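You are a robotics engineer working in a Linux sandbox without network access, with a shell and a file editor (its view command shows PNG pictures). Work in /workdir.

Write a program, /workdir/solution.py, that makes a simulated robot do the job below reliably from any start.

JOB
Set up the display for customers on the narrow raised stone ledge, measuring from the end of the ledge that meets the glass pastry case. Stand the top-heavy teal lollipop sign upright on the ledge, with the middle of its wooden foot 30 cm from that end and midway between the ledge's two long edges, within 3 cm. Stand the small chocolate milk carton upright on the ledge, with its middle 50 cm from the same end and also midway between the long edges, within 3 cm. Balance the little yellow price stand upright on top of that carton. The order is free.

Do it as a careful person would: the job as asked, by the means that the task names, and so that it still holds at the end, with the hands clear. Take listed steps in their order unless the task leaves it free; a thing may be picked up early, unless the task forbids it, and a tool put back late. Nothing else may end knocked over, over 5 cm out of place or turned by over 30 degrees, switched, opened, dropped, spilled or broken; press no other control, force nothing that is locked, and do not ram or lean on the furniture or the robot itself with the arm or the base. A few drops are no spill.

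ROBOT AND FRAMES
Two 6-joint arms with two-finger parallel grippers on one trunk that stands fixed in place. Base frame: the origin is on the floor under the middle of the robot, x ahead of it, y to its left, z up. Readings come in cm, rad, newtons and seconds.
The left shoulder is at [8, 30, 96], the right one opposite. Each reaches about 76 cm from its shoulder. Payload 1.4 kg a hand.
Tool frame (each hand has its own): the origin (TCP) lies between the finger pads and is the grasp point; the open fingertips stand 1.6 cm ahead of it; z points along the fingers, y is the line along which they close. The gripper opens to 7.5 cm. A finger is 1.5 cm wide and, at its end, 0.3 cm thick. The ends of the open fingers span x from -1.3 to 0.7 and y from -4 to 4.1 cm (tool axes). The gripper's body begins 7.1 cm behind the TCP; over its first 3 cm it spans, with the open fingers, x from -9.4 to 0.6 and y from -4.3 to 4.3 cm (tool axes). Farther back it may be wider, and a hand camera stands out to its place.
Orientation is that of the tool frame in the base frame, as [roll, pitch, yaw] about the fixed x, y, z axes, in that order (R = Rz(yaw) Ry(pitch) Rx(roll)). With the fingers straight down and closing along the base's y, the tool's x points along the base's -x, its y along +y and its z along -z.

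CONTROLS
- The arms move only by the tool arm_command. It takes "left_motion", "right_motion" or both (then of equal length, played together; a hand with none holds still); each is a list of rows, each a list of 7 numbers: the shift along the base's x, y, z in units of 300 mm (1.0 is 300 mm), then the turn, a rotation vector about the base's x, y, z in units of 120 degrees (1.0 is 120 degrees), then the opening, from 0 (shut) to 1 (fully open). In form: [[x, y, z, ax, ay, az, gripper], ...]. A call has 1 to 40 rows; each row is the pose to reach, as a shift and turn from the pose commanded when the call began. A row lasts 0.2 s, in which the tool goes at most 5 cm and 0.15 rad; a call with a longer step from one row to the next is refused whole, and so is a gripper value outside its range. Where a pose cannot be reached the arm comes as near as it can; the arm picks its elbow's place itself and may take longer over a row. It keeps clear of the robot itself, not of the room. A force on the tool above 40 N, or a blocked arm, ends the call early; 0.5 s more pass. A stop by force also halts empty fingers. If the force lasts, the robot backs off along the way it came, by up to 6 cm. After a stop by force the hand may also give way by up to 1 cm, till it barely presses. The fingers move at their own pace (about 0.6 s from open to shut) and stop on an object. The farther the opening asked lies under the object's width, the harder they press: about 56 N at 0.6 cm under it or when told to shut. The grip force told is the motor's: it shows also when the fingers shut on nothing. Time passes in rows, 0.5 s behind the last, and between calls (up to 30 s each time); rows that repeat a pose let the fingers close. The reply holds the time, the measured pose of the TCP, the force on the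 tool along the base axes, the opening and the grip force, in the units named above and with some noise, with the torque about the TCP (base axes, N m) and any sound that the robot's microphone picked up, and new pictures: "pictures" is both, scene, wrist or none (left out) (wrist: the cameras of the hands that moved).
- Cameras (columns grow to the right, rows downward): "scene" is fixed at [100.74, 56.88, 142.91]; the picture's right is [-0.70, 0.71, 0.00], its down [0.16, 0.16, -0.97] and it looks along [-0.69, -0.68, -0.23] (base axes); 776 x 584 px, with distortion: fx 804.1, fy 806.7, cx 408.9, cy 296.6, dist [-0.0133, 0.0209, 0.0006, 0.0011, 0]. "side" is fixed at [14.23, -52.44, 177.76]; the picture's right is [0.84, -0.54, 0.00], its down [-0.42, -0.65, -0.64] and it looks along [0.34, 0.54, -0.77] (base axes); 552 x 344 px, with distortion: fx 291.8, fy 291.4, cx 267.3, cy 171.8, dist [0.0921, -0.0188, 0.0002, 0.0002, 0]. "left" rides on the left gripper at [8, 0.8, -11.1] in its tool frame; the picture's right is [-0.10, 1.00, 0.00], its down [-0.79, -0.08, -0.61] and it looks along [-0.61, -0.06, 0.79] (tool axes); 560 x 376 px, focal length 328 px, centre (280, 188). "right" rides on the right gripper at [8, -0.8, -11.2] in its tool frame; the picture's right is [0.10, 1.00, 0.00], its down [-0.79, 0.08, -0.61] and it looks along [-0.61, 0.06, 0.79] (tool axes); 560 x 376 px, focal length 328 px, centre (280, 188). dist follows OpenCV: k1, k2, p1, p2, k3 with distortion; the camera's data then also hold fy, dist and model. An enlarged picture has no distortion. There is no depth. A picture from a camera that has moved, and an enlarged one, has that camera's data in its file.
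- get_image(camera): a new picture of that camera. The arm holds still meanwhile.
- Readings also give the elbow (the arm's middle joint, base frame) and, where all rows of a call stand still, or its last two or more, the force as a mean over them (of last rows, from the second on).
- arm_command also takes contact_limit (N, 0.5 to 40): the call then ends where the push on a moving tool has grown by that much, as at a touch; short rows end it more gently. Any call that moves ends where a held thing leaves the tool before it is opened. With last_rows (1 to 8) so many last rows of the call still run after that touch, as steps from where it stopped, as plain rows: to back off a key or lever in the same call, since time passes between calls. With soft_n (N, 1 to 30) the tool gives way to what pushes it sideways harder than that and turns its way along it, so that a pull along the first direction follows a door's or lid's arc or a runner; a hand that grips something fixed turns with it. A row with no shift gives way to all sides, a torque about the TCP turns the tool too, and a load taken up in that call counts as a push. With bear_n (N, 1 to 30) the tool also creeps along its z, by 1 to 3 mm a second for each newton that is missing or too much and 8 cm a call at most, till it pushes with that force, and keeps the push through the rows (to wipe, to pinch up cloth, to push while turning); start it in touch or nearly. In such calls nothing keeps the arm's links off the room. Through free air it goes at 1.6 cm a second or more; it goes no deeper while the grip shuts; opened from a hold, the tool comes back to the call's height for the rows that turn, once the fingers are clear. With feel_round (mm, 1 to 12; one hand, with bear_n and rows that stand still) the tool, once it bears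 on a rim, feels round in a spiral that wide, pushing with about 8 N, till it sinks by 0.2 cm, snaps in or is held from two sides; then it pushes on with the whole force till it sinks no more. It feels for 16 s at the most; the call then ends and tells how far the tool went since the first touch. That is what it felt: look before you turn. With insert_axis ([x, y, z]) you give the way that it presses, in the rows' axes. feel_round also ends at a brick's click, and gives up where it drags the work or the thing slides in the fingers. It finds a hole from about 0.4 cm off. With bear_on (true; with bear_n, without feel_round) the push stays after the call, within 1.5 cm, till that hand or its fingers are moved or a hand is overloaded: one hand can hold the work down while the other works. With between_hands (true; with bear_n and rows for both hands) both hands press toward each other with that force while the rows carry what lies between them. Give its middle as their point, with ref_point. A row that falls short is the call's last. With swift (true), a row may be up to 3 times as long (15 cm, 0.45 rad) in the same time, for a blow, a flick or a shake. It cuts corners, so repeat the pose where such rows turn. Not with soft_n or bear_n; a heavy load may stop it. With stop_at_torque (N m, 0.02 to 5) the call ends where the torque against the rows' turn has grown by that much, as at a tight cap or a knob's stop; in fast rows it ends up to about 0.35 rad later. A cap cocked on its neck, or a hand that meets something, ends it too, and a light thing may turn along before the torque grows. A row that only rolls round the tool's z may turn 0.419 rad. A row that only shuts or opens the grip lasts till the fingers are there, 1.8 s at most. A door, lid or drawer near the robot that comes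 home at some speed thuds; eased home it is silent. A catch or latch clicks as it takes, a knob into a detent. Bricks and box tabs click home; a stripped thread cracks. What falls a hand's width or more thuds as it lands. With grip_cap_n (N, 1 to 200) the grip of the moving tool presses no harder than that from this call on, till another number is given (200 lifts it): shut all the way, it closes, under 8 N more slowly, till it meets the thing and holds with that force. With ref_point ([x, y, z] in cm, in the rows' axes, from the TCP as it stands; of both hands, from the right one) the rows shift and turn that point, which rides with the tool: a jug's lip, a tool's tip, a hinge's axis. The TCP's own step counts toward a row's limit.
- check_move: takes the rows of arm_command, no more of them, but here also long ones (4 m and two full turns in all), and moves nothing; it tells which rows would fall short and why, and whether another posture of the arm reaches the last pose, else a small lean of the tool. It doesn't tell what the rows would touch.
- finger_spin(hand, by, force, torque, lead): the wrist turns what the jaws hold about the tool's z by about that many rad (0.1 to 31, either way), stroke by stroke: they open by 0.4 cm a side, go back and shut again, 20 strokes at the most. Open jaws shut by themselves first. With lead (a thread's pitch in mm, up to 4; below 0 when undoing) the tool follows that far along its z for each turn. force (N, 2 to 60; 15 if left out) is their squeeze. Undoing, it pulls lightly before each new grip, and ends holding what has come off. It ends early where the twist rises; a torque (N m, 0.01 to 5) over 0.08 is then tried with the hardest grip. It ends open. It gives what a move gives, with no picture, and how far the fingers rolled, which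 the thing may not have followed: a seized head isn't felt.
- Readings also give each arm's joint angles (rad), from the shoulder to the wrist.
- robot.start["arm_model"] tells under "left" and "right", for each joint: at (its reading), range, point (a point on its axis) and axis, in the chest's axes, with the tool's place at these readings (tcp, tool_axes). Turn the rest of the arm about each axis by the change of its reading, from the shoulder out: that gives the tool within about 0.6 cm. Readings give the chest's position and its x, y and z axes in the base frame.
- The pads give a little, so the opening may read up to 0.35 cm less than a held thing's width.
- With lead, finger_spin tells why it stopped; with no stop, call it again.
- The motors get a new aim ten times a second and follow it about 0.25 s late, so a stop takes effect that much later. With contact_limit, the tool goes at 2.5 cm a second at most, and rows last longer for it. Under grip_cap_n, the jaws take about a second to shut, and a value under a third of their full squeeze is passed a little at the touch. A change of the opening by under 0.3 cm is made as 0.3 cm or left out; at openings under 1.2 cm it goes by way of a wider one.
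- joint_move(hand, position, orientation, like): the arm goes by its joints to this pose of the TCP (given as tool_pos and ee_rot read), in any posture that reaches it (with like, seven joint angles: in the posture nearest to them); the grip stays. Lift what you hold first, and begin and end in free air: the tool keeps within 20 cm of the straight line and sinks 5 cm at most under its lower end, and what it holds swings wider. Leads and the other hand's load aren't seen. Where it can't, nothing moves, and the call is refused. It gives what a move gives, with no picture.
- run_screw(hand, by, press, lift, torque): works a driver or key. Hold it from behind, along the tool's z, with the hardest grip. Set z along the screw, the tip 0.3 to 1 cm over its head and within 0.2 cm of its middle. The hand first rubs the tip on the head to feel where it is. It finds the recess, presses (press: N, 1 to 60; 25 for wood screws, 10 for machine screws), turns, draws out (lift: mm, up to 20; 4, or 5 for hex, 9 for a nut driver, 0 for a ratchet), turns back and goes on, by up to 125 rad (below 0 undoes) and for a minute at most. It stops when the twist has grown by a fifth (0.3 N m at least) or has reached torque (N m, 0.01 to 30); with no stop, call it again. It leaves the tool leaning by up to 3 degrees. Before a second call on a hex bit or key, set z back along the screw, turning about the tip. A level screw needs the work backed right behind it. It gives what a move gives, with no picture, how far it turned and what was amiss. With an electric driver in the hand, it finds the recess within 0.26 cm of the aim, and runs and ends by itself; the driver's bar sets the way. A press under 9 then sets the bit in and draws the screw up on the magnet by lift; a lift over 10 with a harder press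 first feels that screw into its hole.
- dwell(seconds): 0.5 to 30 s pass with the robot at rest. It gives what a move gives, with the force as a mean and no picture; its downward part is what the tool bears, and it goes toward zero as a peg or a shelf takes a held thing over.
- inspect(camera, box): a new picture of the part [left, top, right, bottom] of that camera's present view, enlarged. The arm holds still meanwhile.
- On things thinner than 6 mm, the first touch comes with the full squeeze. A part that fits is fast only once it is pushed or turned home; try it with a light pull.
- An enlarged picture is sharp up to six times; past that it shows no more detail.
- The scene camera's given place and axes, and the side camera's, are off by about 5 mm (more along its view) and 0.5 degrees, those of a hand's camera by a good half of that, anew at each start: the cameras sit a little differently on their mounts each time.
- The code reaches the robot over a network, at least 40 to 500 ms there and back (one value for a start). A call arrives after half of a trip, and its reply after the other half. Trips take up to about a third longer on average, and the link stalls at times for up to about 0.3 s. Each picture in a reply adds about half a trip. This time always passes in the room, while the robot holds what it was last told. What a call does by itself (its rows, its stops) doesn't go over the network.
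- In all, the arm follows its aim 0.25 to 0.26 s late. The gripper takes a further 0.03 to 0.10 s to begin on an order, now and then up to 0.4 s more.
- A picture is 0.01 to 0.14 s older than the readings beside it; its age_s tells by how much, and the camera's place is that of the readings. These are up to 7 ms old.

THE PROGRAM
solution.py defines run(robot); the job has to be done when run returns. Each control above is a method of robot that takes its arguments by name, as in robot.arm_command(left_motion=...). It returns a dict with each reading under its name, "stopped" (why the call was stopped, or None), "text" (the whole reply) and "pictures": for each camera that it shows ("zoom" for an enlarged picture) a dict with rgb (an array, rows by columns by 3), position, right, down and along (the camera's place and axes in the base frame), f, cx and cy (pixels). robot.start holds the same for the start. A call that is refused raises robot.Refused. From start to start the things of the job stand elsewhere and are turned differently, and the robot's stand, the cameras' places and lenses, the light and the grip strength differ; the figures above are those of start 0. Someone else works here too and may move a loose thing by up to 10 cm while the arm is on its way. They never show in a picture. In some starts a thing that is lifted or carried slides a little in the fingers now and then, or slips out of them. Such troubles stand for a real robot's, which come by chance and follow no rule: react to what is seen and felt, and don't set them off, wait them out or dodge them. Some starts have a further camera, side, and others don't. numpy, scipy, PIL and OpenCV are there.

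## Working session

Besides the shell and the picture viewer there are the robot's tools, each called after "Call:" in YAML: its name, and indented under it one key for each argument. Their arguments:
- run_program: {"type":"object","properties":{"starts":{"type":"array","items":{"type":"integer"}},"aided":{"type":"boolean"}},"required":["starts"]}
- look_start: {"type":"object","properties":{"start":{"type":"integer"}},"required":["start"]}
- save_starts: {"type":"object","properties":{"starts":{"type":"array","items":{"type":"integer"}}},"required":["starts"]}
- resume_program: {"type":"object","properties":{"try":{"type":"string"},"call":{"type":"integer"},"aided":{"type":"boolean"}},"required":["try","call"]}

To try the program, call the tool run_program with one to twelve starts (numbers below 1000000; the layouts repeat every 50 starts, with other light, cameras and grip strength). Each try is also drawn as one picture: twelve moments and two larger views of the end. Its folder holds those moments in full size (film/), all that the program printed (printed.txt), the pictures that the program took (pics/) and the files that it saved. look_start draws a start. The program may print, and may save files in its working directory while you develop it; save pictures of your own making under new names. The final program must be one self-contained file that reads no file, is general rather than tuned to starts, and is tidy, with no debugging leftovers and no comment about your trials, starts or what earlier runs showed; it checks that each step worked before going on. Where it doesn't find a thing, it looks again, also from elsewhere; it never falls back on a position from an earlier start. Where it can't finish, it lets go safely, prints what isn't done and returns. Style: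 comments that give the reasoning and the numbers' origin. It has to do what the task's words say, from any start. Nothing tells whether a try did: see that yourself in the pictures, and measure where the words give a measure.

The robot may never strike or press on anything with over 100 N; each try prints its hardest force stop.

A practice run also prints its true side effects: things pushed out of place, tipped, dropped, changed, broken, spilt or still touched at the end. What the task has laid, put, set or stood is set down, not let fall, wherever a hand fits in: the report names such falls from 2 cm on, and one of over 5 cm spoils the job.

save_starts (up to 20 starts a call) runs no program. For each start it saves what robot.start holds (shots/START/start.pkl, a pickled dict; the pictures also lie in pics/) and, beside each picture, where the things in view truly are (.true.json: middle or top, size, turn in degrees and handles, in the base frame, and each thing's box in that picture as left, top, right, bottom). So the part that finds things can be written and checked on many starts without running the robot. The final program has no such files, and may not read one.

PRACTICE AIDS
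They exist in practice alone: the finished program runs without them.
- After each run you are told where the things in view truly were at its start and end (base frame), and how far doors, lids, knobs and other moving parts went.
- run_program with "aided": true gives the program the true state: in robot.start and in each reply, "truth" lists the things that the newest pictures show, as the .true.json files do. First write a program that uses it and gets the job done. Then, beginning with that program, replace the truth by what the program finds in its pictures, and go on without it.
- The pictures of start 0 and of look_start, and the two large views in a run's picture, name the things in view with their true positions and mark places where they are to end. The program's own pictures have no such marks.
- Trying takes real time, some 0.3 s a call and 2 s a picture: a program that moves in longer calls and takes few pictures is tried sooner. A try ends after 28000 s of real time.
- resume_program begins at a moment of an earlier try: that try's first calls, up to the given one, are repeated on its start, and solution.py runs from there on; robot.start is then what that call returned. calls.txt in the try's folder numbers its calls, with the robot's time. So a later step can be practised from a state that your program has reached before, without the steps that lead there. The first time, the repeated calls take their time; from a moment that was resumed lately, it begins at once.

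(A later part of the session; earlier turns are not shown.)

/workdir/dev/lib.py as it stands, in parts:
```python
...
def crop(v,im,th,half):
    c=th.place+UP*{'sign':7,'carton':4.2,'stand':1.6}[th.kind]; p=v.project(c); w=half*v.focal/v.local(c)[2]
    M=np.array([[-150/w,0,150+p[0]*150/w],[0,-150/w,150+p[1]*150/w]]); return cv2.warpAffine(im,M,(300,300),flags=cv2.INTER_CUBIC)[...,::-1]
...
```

```bash
cd /workdir && cat dev/t18.py; echo ------; cat dev/t34.py | head -50; echo -----; cat dev/src/90_aided.py; echo ----; cat dev/src/95_dev.py | head -60; ls start0 start0/pics; cat shots/0/pics/000_side.true.json | head -c 3000
```

```text
from lib import *
# locate / fit_held on logged pictures: [(run,i)], fit (magenta), truth (green)
ims=[];lab=[];cm=[]
for run,i in eval(sys.argv[1]):
    run=run if '_' in run else '015_start'+run
    L=LL(run); e=L[i]; v=nview(L,i); k=e['tag'].split()[0]; S=nscene(e); b=S.things[k]; T=tthing(e,k)[0]; T.place[2]=e['truth'][NAMES[k]]['centre'][2]-{'sign':12.45,'carton':4.25,'stand':1.6}[k]
    d=v.sight(S.ledge,S.others(k))
    if 'held' in e['tag']:
        j=max(j for j in range(i) if L[j]['tag']==k+' pre'); A=L[j]['axes']; h=L[j]['place'][2]-b.place[2]-{'sign':0,'carton':3}[k]
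        g=(e['place'],e['axes']); b=b.carried((b.place+h*UP,A),g); r=fit_held(v,S.ledge,b,g); d[:]=FAR
    else: r=locate(v,S,k,2.0 if 'zoom' in e['tag'] else 12.0)[0]
    def info(t): th,m=refine(v,d,t,t,UPRIGHT); return f'{(th.place-T.place).round(1)} {np.degrees(wrap(th.yaw-T.yaw,np.pi)):.0f} {np.ravel(compare(v,d,k,th.place[None],th.axes[None]))} m{m:.2f}'
    print(run[-3:],i,e['tag'],'found',r and info(r),'| truth',info(T),'| before',(b.place-T.place).round(1))
    im=draw(v,r); v2=v.rgb; v.rgb=im; im=draw(v,T,(0,255,0)); v.rgb=v2
    if len(sys.argv)>2: ims.append(crop(v,im,T,7)); cm.append(crop(v,cmap(v),T,7))
    else: ims.append(upr(im)); cm.append(upr(cmap(v)))
    lab.append(f'{run[-3:]} {i}')
n=len(ims); w=min(560,1880//min(n,4))
if len(sys.argv)>2: mont(ims+cm,'m1.png',n,300,300,lab+['']*n)
else: mont(ims+cm*(n<=4),'m1.png',min(4,n),w,w*376//560,lab+['']*n)
------
from lib import *
rows=[]
for f in sorted(glob.glob('/workdir/runs/01[79]_*/dev.txt')+glob.glob('/workdir/runs/02[178]_*/dev.txt')+glob.glob('/workdir/runs/03*/dev.txt')):
    if len(sys.argv)>1 and f.split('/')[-2][:3] not in sys.argv[1:]: continue
    T=open(f).read().split('\n'); i=max(j for j,l in enumerate(T) if l.startswith('stand ') )
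    az=np.radians(float(re.search(r'>(-?\d+)',T[i]).group(1))); hand=T[i].split()[1]
    def err(l): return np.array(eval(re.search(r'\((-?[\d.]+,-?[\d.]+,-?[\d.]+)\)',l).group(0)))
    def tr(l): return np.array(eval(re.search(r'\[.*?\]',l).group(0))), float(re.search(r' y(-?\d+)',l).group(1))
    ca=[l for l in T[:i] if ' ca ' in l][-1]; st=[l for l in T[:i] if ' st ' in l][-1]; held=[l for l in T[i:] if 'held#' in l]; fin=[l for l in T[i:] if ' st ' in l][-1]
    A=spin(az); c,cy=tr(ca); s,sy=tr(fin); d=s-c; dc=d@spin(np.radians(cy))
    rows.append([(err(ca)@A)[0],(err(st)@A)[0],(err(held[0])@A)[0],(err(held[1])@A)[0],((tr(held[1])[0]-c)@A)[0],(d@A)[0],dc[1]])
    print(f.split('/')[-2][:3],f.split('/')[-2][-3:],hand,ca.split()[2],'%4.0f rel %3.0f'%(np.degrees(az),abs(wrap(sy-cy,180))),np.array(rows[-1]).round(1)) if abs(rows[-1][5])>.7 or abs(dc[1])>.9 else 0
R=np.array(rows); print(len(R),'ca err, st err, held0, held1, hover off, final along, across carton'); print(R.mean(0),R.std(0)); print('st-ca',(R[:,1]-R[:,0]).mean().round(2),(R[:,1]-R[:,0]).std().round(2),'held1-ca',(R[:,3]-R[:,0]).mean().round(2),(R[:,3]-R[:,0]).std().round(2),'settle',(R[:,5]+R[:,3]-R[:,0]).mean().round(2),(R[:,5]+R[:,3]-R[:,0]).std().round(2))
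-----


import pickle
LOG = []
NAMES = {'sign': 'lollipop sign', 'carton': 'chocolate milk carton', 'stand': 'price stand'}
TR = {}
def note(r):
    for t in r.get('truth', []): TR[t['name']] = t
def snap(hand, tag, target=None, half=None):
    if target is None: r = hand.robot.get_image(camera=hand.name)
    else:
        c = (target - hand.place - hand.axes @ hand.lens) @ hand.axes @ hand.lens_axes
        u, v = 328 * c[:2] / c[2] + [280, 188]; w = min(270, 328 * half / c[2]); h = w * 376 / 560
        u = np.clip(u, w, 560 - w); v = np.clip(v, h, 376 - h)
        r = hand.robot.inspect(camera=hand.name, box=[int(u - w), int(v - h), int(u + w), int(v + h)])
    note(r)
    LOG.append(dict(tag=tag, hand=hand.name, pic=list(r['pictures'].values())[0], place=hand.place, axes=hand.axes, joints=hand.joints, width=hand.width, truth=dict(TR), seen=[t['name'] for t in r.get('truth', [])]))
def world():
    return {k: Thing(k, TR[n]['centre'][:2] + [TR[n]['foot_top_z'][0]], spin(np.radians(TR[n]['yaw']))) for k, n in NAMES.items()}
def show(k): t = TR[NAMES[k]]; return f"{t['centre']} yaw {t['yaw']} tilt {t['tilt']}"
def hd(P): return np.arctan2(P[1][1, 2], P[1][0, 2])
def home(h): return np.array([27, 28 if h.name == 'left' else -28, 115.]), tool_axes(0, np.radians(50))
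def travel(h, pose, ledge): h.go(free_route(h.arm, h.pose, pose, h.opening, ledge.boxes() + all_boxes(world().values())))
def watch(h, target, ledge, tag):
    b = np.arctan2(target[1] - home(h)[0][1], target[0] - 12)
    P = view_pose(h, target, [(b + a, abs(a) * 3) for a in (-.3, -.15, 0, .15, .3)], ledge.boxes() + all_boxes(world().values()), np.radians(24), [42, 46, 50], np.radians(10), 7.5)
    if np.linalg.norm(P[0] - h.place) > 2: travel(h, P, ledge)
    snap(h, tag); snap(h, tag + ' zoom', target, 11)
def inspect_thing(h, k, heading, ledge, tag):
    W = world(); t = W[k]; target = t.place + UP * {'sign': 6, 'carton': 4.2, 'stand': 1.6}[k]
    hs = [(heading + a, abs(a) * 2 + (8 if k == 'stand' and abs(np.sin(heading + a - t.yaw)) < 0.45 else 0)) for a in np.radians(np.arange(-60, 61, 10))]
    P = view_pose(h, target, hs, ledge.boxes() + all_boxes(W.values()), np.radians({'sign': 30, 'carton': 27, 'stand': 22}[k]), [23, 26, 29, 33], np.radians(18), 7.5)
    h.opening = 7.5; travel(h, P, ledge); snap(h, tag)
    if k == 'stand': snap(h, tag + ' zoom', target, 7)
def transfer(hands, ledge, p):
    k = p.kind; st = STYLES[k]; W = world(); goal = p.goal
    h = hands[p.hand]; o = hands['left' if p.hand == 'right' else 'right']
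    print(k, '*' * p.aside, show(k), f'{p.hand} c{p.cost:.1f} w{p.width} slant {np.degrees(p.slant):.0f} dip {np.degrees(p.dip):.0f} az {np.degrees(hd(p.pick)):.0f}>{np.degrees(hd(p.put)):.0f}')
    def moved(where):
        for n in W:
            if np.linalg.norm(world()[n].place - W[n].place) > 0.5: print('  MOVED at', where, n, W[n].place, '->', show(n), h.reply['clock']); return True
    if np.linalg.norm(o.place - home(o)[0]) > 2: travel(o, home(o), ledge)
    inspect_thing(h, k, hd(p.pick), ledge, k + ' look')
    if moved('look'): return
    pre = backed_off(*p.pick, st.back, st.rise), p.pick[1]
    h.opening = p.opening; travel(h, pre, ledge); h.settle(pre, 0.25); snap(h, k + ' pre')
    if moved('pre'): return
    h.nudge(p.pick, 1.0); h.settle(p.pick); snap(h, k + ' at')
    if moved('grip'): h.go([pre]); return
    h.jaws(p.width + 1.2 if p.width + 1.2 < p.opening else p.opening, grip_cap_n=st.force); h.jaws(0, rows=6); note(h.robot.get_image(camera=h.name))
    w = h.width; out = f'  w {h.width} f {h.reply[h.name + "_grip_force"]} {show(k)}'
    ok = h.nudge(p.way[1], 0.8) and h.settle(p.way[1], 0.4); snap(h, k + ' lifted'); out += f' | up w {h.width} {show(k)}'
    ok = ok and h.nudge(p.way[2], 1.5, 0.06) and h.settle(p.way[2], 0.3); snap(h, k + ' over'); print(out, f'| over w {h.width} {show(k)}')
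    if not ok:
        h.jaws(p.opening); h.go([(backed_off(*h.pose, 8, 3), h.axes)]); inspect_thing(h, k, hd(h.pose), ledge, k + ' dropped'); print('  dropped', show(k)); return
    hover = p.put[0] + 1.3 * UP, p.put[1]
    h.nudge(hover); h.settle(hover, 0.2)
    if k == 'stand' and not p.aside: watch(o, goal + 1.0 * UP, ledge, k + ' watch')
    zs = []
    for i in range(12):
        z = h.place[2]; h.shift(-0.35 * UP, 0.18); zs.append(round(h.place[2] - p.put[0][2], 2))
        if i > 1 and zs[-3] - zs[-1] < 0.2: break
    snap(h, k + ' down'); print('  down', *zs, h.width, show(k))
    h.shift(0.35 * UP, 0.3)
    h.jaws(p.width + 0.3, rows=2); h.jaws(p.width + 1.0, rows=4); h.jaws(p.opening)
    h.go([(backed_off(*p.put, st.back, st.rise), p.put[1])], step=1.0)
    inspect_thing(h, k, hd(p.put), ledge, k + ' after'); print('  after', show(k), 'goal', goal)
def run(robot):
    note(robot.start); hands = {n: Hand(robot, n) for n in ('left', 'right')}
    try:
        for n, ys in (('right', (-48, -18)), ('left', (11, 36))):
            h = hands[n]; x, y, z = h.place; h.opening = 0
            h.go([(np.array([min(x, 26), y, z]), h.axes), (np.array([min(x, 26), y, max(z, 100)]), tool_axes(0, np.radians(80))), home(h)])
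            for y in ys:
                h.go([(np.array([29, y, 116.]), tool_axes(0, np.radians(52)))]); snap(h, 'survey')
            print('shut', h.width, end=' ')
            h.opening = 7.5; h.go([home(h)])
        l = TR["customers' ledge"]['top']; ledge = Ledge(l[0] - 7, l[1] - 95, 104.5)
        for it in range(9):
            W = world()
            if any(TR[n]['tilt'] > 10 for n in NAMES.values()): print('FALLEN'); break
            todo = [k for k in W if np.linalg.norm(W[k].place - goal_of(k, ledge, W)) > 2]
            if 'carton' in todo and 'stand' not in todo: todo.append('stand')
            if not todo: print('DONE'); break
            p = next_transfer({n: h.arm for n, h in hands.items()}, ledge, W, todo)
            if p is None: print('no plan'); break
            transfer(hands, ledge, p)
        for h in hands.values(): travel(h, home(h), ledge)
    finally:
        pickle.dump(LOG, open('log.pkl', 'wb'))
----


# ======== development diagnostics (not part of the final program) ========
import pickle, time, traceback
LOG, TR = [], {}
NAMES = {'sign': 'lollipop sign', 'carton': 'chocolate milk carton', 'stand': 'price stand'}
TAG = ['']
def _t(k):
    t = TR.get(NAMES[k])
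    return t and Thing(k, t['centre'][:2] + [t['centre'][2] - {'sign': 12.45, 'carton': 4.25, 'stand': 1.6}[k]], spin(np.radians(t['yaw'])))
def _s(k):
    t = TR.get(NAMES[k]); return f"{t['centre']} y{t['yaw']:.0f} t{t['tilt']}".replace(', ', ',') if t else ''
def _f(v): return '(' + ','.join(f'{x:.1f}' for x in v) + ')'
def _e(th):
    t = _t(th.kind); return f"{_f(th.place - t.place)}{np.degrees(wrap(th.yaw - t.yaw, np.pi)):.0f}" if t else _f(th.place)
def P(*a): print(*a, file=OUT, flush=True)
OUT = open('dev.txt', 'w')
def _note(r):
    for t in r.get('truth', []): TR[t['name']] = t
def wrapm(cls, name):
    def deco(f):
        old = getattr(cls, name); setattr(cls, name, lambda *a, **k: f(old, *a, **k)); return f
    return deco
@wrapm(Hand, 'view_of')
def _(old, h, pic, axes):
    v = old(h, pic, axes)
    if axes is getattr(h, 'seen_axes', None):
        LOG.append(dict(tag=TAG[0] + ' zoom' * (pic['f'] > 340), hand=h.name, pic=pic, place=h.place, axes=axes, read_place=h.read_place, read_axes=h.read_axes, joints=h.joints, width=h.width,
                        truth=dict(TR), clock=h.reply['clock'], vplace=v.place, vaxes=v.axes, white=np.mean(h.whites, 0) if h.whites else None, scene=pickle.loads(pickle.dumps(
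                            JOB[0].scene and (vars(JOB[0].scene.ledge), {k: (t.place, t.axes) for k, t in JOB[0].scene.things.items()})))))
    return v
JOB = []; EDGE = [None]; _edge = find_near_edge
def find_near_edge(*a): EDGE[0] = _edge(*a); return EDGE[0]
@wrapm(Job, 'work')
def _(old, j): JOB.append(j); _note(j.robot.start); return old(j)
@wrapm(Job, 'survey')
def _(old, j):
    TAG[0] = 'survey'; n = len(LOG); old(j); l = TR.get("customers' ledge"); L = j.scene.ledge
    P('survey', len(LOG) - n, _f([L.near - l['top'][0] + 7, L.end - l['top'][1] + 95]) if l else vars(L), *[_e(t) for t in j.scene.things.values()])
@wrapm(Job, 'examine')
def _(old, j, h, k, hd):
    TAG[0] = k + ' look'; n = len(LOG); old(j, h, k, hd); l = TR.get("customers' ledge")
    P(f'  look#{n}-{len(LOG)-1} {k[:2]} {h.name[0]}', _e(j.scene.things[k]), 'off', _f(h.offset), 'noedge' * (EDGE[0] is None), _s(k))
@wrapm(Job, 'review')
def _(old, j, p):
    r = old(j, p)
    if r is None: P(f'  !!REVIEW None {p.kind} {p.hand[0]} c{p.cost:.1f}')
    return r
@wrapm(Job, 'transfer')
def _(old, j, p):
    aside = np.linalg.norm(p.result.place - j.scene.goal(p.kind)) > .5
    P(f"{p.kind}{'*' * int(aside)} {p.hand[0]} c{p.cost:.1f} w{p.width} op{p.opening} az{np.degrees(heading_of(p.pick)):.0f}>{np.degrees(heading_of(p.put)):.0f} dip{np.degrees(-np.arcsin(p.pick[1][2, 2])):.0f} up{p.way[0][0][2] - p.pick[0][2]:.1f} t{j.hands[p.hand].reply['clock']:.0f}")
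    old(j, p)
FIT = [None]; _fit = fit_held
def fit_held(*a): FIT[0] = _fit(*a); return FIT[0]
_locate = locate
def locate(view, scene, kind, reach=12.0):
    r, m = _locate(view, scene, kind, reach)
    if TAG[0] == kind + ' pre':
        P(f'  pre#{len(LOG)-1}', r and _f(spin(-heading_of((0, LOG[-1]['axes']))) @ (r.place - scene.things[kind].place)), f'm{m:.2f}', _s(kind))
start0:
pics

start0/pics:
000_left.json
000_left.png
000_right.json
000_right.png
000_scene.json
000_scene.png
000_side.json
000_side.png
{"time_s": 0.0, "things": [{"name": "lollipop sign", "centre": [50.0, -18.2, 116.9], "size": [12.4, 6.4, 24.9], "yaw": -90.0, "tilt": 0, "foot_top_z": [104.5, 129.4], "box": [291, 129, 337, 218]}, {"name": "customers' ledge", "top": [51.2, 36.2, 104.5], "size": [179.6, 13.6], "yaw": -90.0}, {"name": "chocolate milk carton", "centre": [51.3, 14.8, 108.7], "size": [6.0, 4.0, 8.5], "yaw": 113.0, "tilt": 0, "foot_top_z": [104.5, 113.0], "box": [242, 112, 263, 143]}, {"name": "price stand", "centre": [51.1, 0.5, 106.1], "size": [6.8, 1.2, 3.2], "yaw": 92.0, "tilt": 0, "foot_top_z": [104.5, 107.7], "box": [269, 149, 283, 168]}, {"name": "tumbler", "centre": [65.0, 21.0, 94.6], "size": [8.0, 7.8, 9.2], "yaw": -90.0, "tilt": 0, "foot_top_z": [90.0, 99.2], "box": [266, 118, 285, 140]}, {"name": "espresso cup", "centre": [70.5, 31.0, 92.8], "size": [8.4, 6.0, 5.6], "yaw": 10.0, "tilt": 0, "foot_top_z": [90.0, 95.6], "handles": [[74.3, 31.7, 93.7]], "box": [264, 110, 281, 123]}, {"name": "steel milk jug", "centre": [65.5, 9.5, 95.5], "size": [12.5, 8.6, 11.0], "yaw": 0.0, "tilt": 0, "foot_top_z": [90.0, 101.0], "handles": [[71.6, 9.5, 97.0]], "box": [280, 133, 300, 159]}]}
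```

View /workdir/start0/pics/000_side.png

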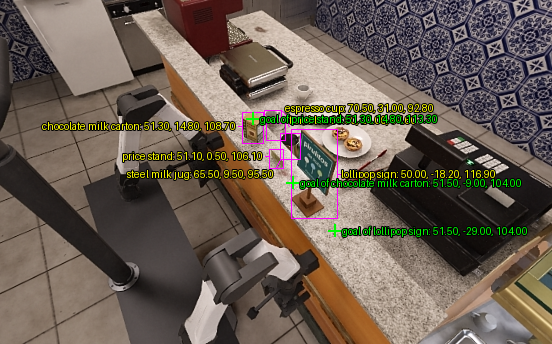

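View /workdir/start0/pics/000_scene.png

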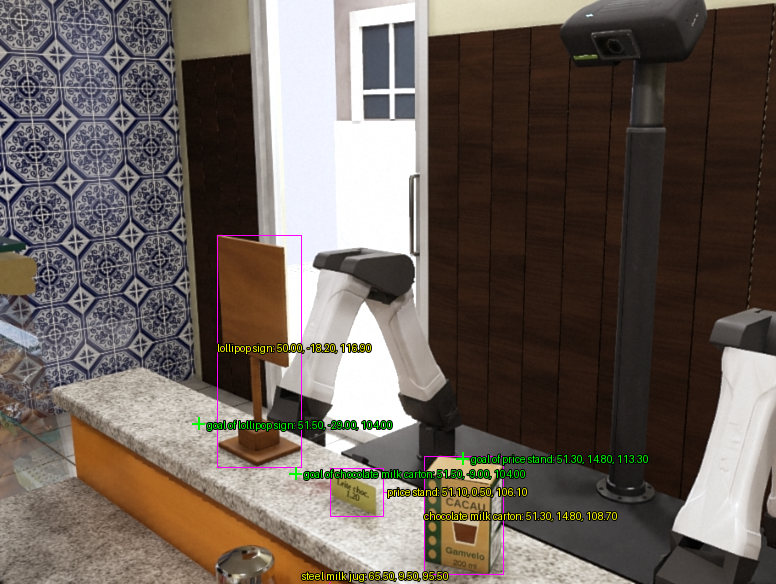

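View /workdir/runs/030_start33/film.png

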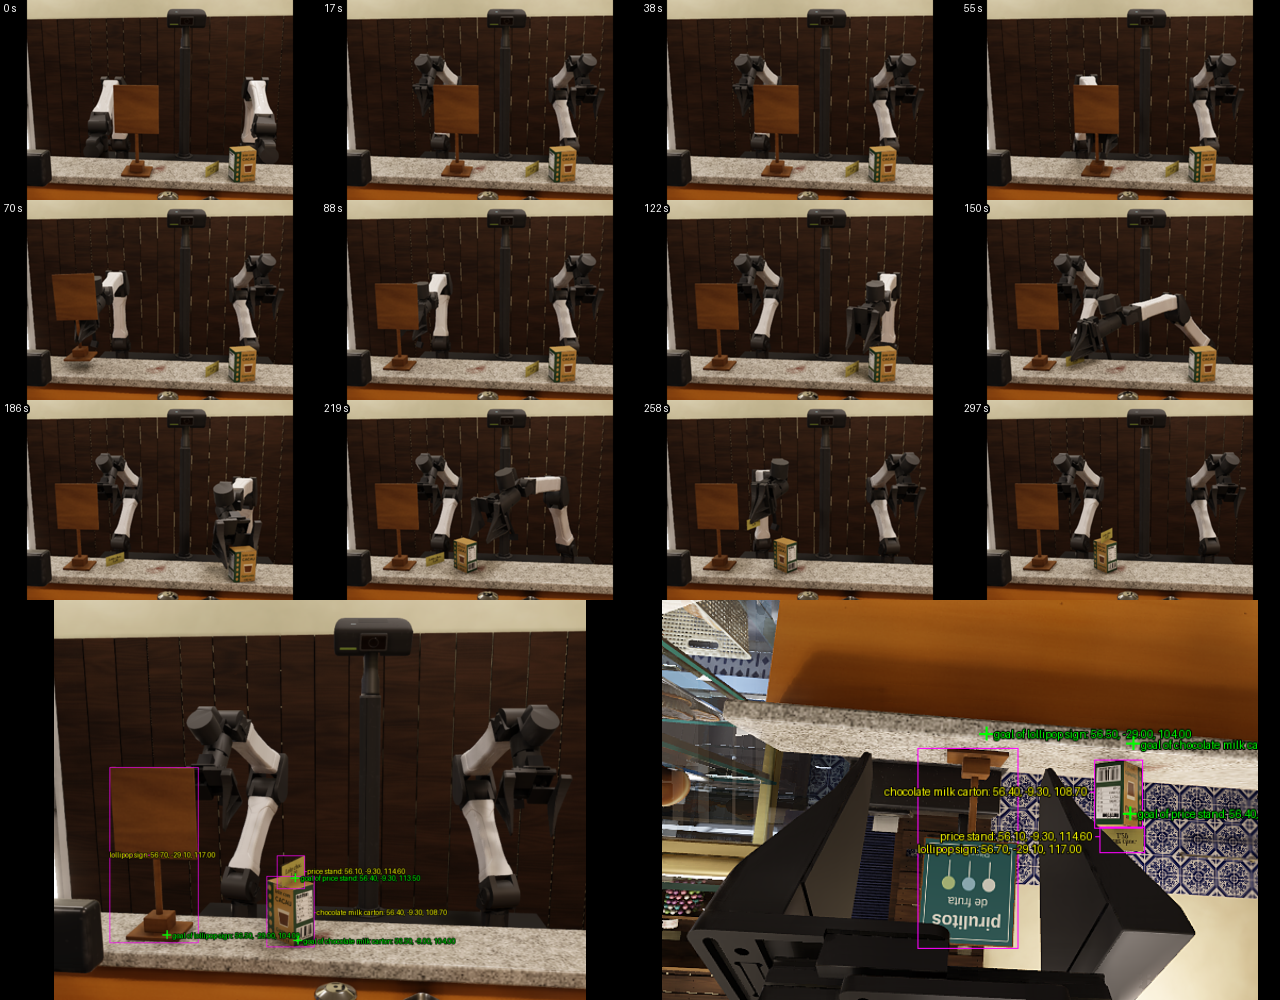

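```bash
cd /workdir && python3 - <<'E'
from PIL import Image, ImageDraw
import numpy as np
S=[32,34,35,36,37,38,39]
M=Image.new('RGB',(3*620,3*400))
for i,s in enumerate(S):
    im=Image.open(f'runs/030_start{s}/film.png').convert('RGB').crop((20,600,640,1000))
    ImageDraw.Draw(im).text((4,4),str(s),fill='white')
    M.paste(im,(i%3*620,i//3*400))
M.save('dev/ends030.png')
# goal (x, y of the sign) as marked; true ends from the run's report
R={32:((56.5,-19),(56.7,-19.3),(56.7,.9,-29),(56.9,1.5)),33:((56.5,-29),(56.7,-29.1),(56.4,-9.3,51),(56.1,-9.3)),
34:((51.5,-29),(51.6,-28.2),(51.4,-7.8,-150),(51.6,-7.8)),35:((46.5,-24),(47.2,-23.8),(46.4,-3.4,-130),(46.3,-2.8)),
36:((51.5,-24),(51.6,-24.2),(51.5,-3.6,21),(51.7,-2.7)),37:((56.5,-29),(56.9,-28.1),(56.0,-8.7,50),(55.6,-8.5)),
38:((51.5,-24),(51.4,-23.2),(50.7,-2.8,-10),(51.4,-1.8)),39:((46.5,-24),(47.0,-23.4),(46.8,-2.9,-150),(47.1,-3.4))}
for s,(g,a,c,p) in R.items():
    g=np.array(g); t=np.radians(c[2]); d=np.subtract(p,c[:2])
    print(s,'sign %.1f carton %.1f'%(np.hypot(*(a-g)),np.hypot(*(c[:2]-g-[0,20]))),'stand along/across carton %.1f %.1f'%(d@[np.cos(t),np.sin(t)],d@[-np.sin(t),np.cos(t)]))
E
grep -nE "open\(|pickle|truth|imwrite|\.save\(|TODO|debug|start [0-9]|trial" solution.py; grep -n "print(" solution.py; cmp solution.py runs/030_start39/solution.py && echo "same as last run"
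```

```text
32 sign 0.4 carton 0.2 stand along/across carton -0.1 0.6
33 sign 0.2 carton 0.3 stand along/across carton -0.2 0.2
34 sign 0.8 carton 1.2 stand along/across carton -0.2 0.1
35 sign 0.7 carton 0.6 stand along/across carton -0.4 -0.5
36 sign 0.2 carton 0.4 stand along/across carton 0.5 0.8
37 sign 1.0 carton 0.6 stand along/across carton -0.1 0.4
38 sign 0.8 carton 1.4 stand along/across carton 0.5 1.1
39 sign 0.8 carton 1.1 stand along/across carton -0.0 0.6
1404:            print(f"The {plan.kind} has slid in the fingers; setting it down to take it afresh.")
1410:            print(f"Nothing is under the {plan.kind}; taking it back.")
1436:            print(f"While moving the {kind}: {upset}.")
1478:                print(f"Looking again: {upset}.")
1491:        print("The sign, the carton and the price stand are in place.")
1494:        print(f"Stopped, since {trouble}. Not done: {', '.join(steps) or 'the last check'}.")
1499:            print(f"Not parked: {trouble}.")
same as last run
```

View /workdir/dev/ends030.png

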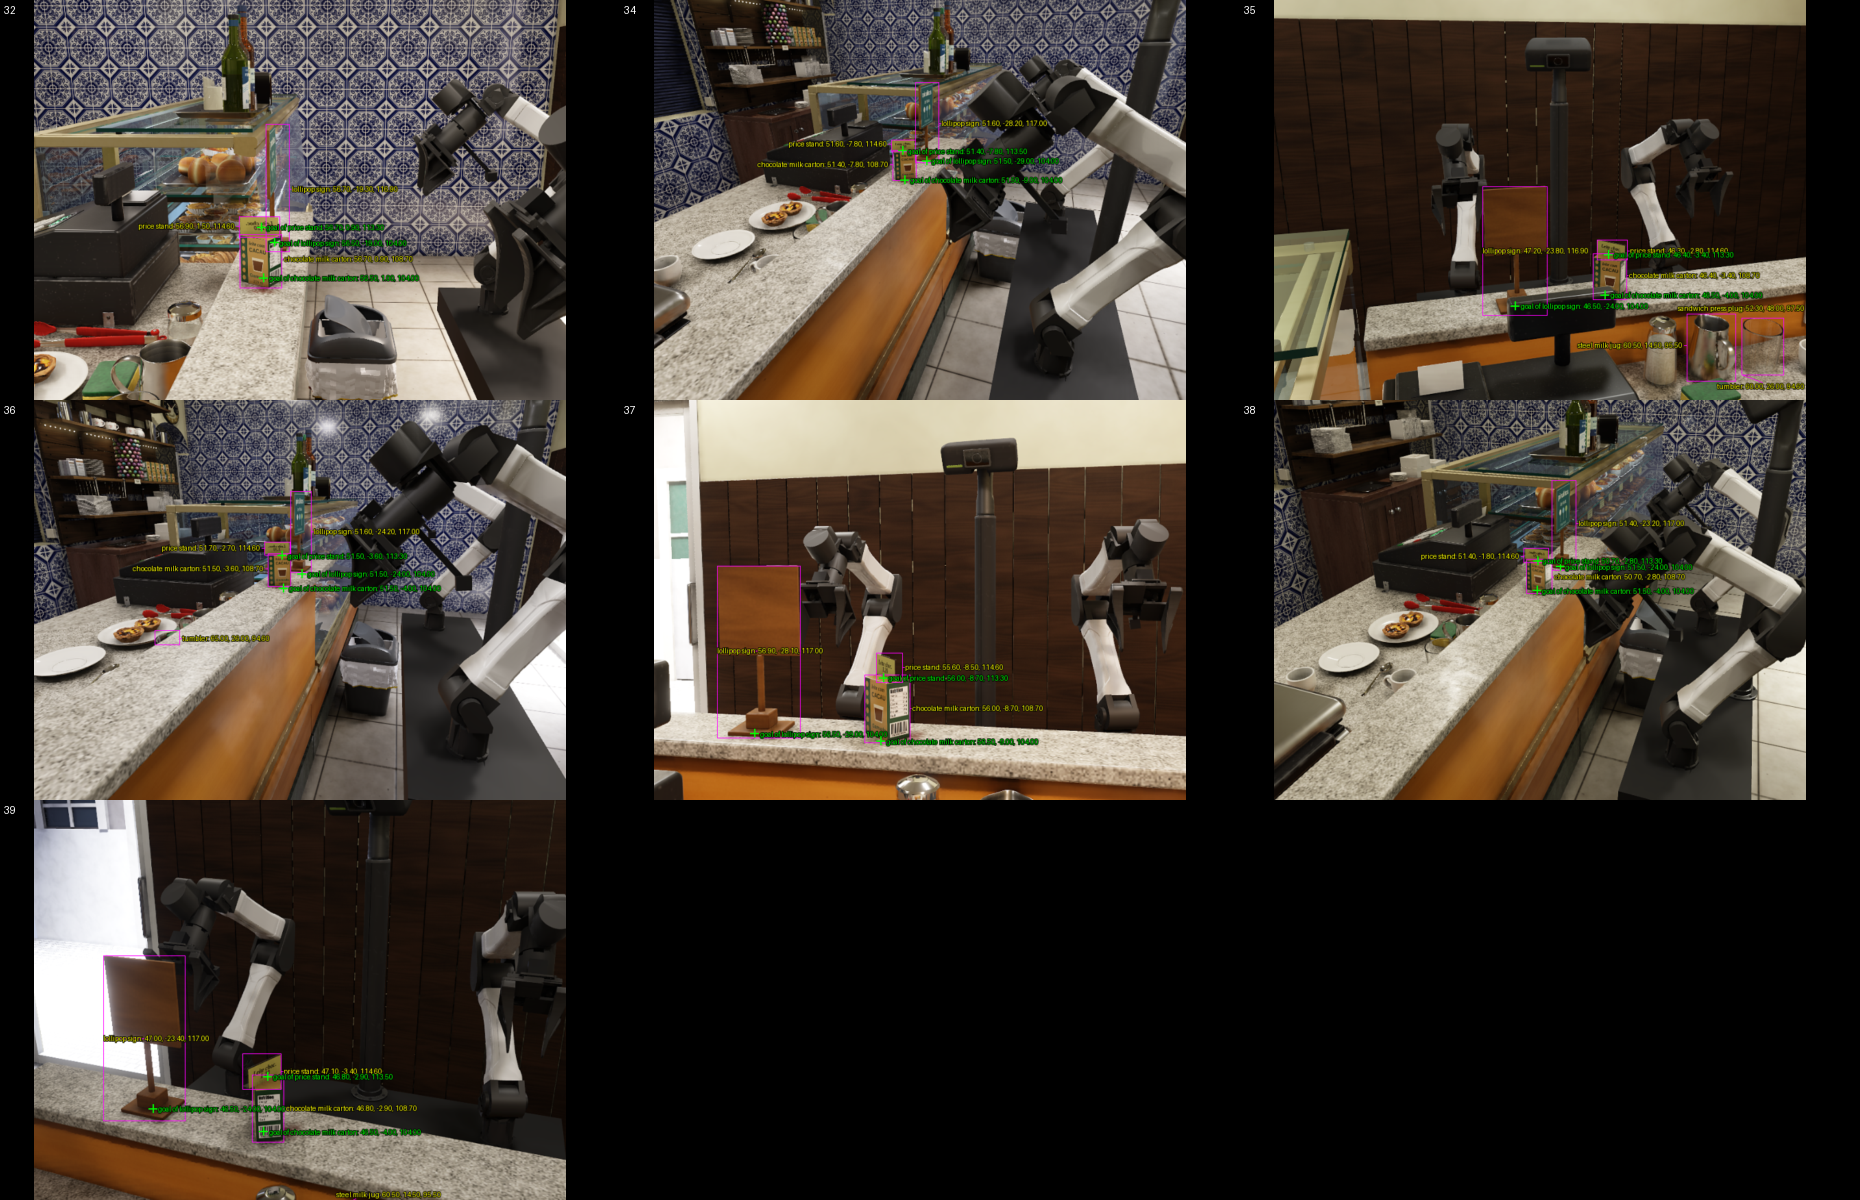

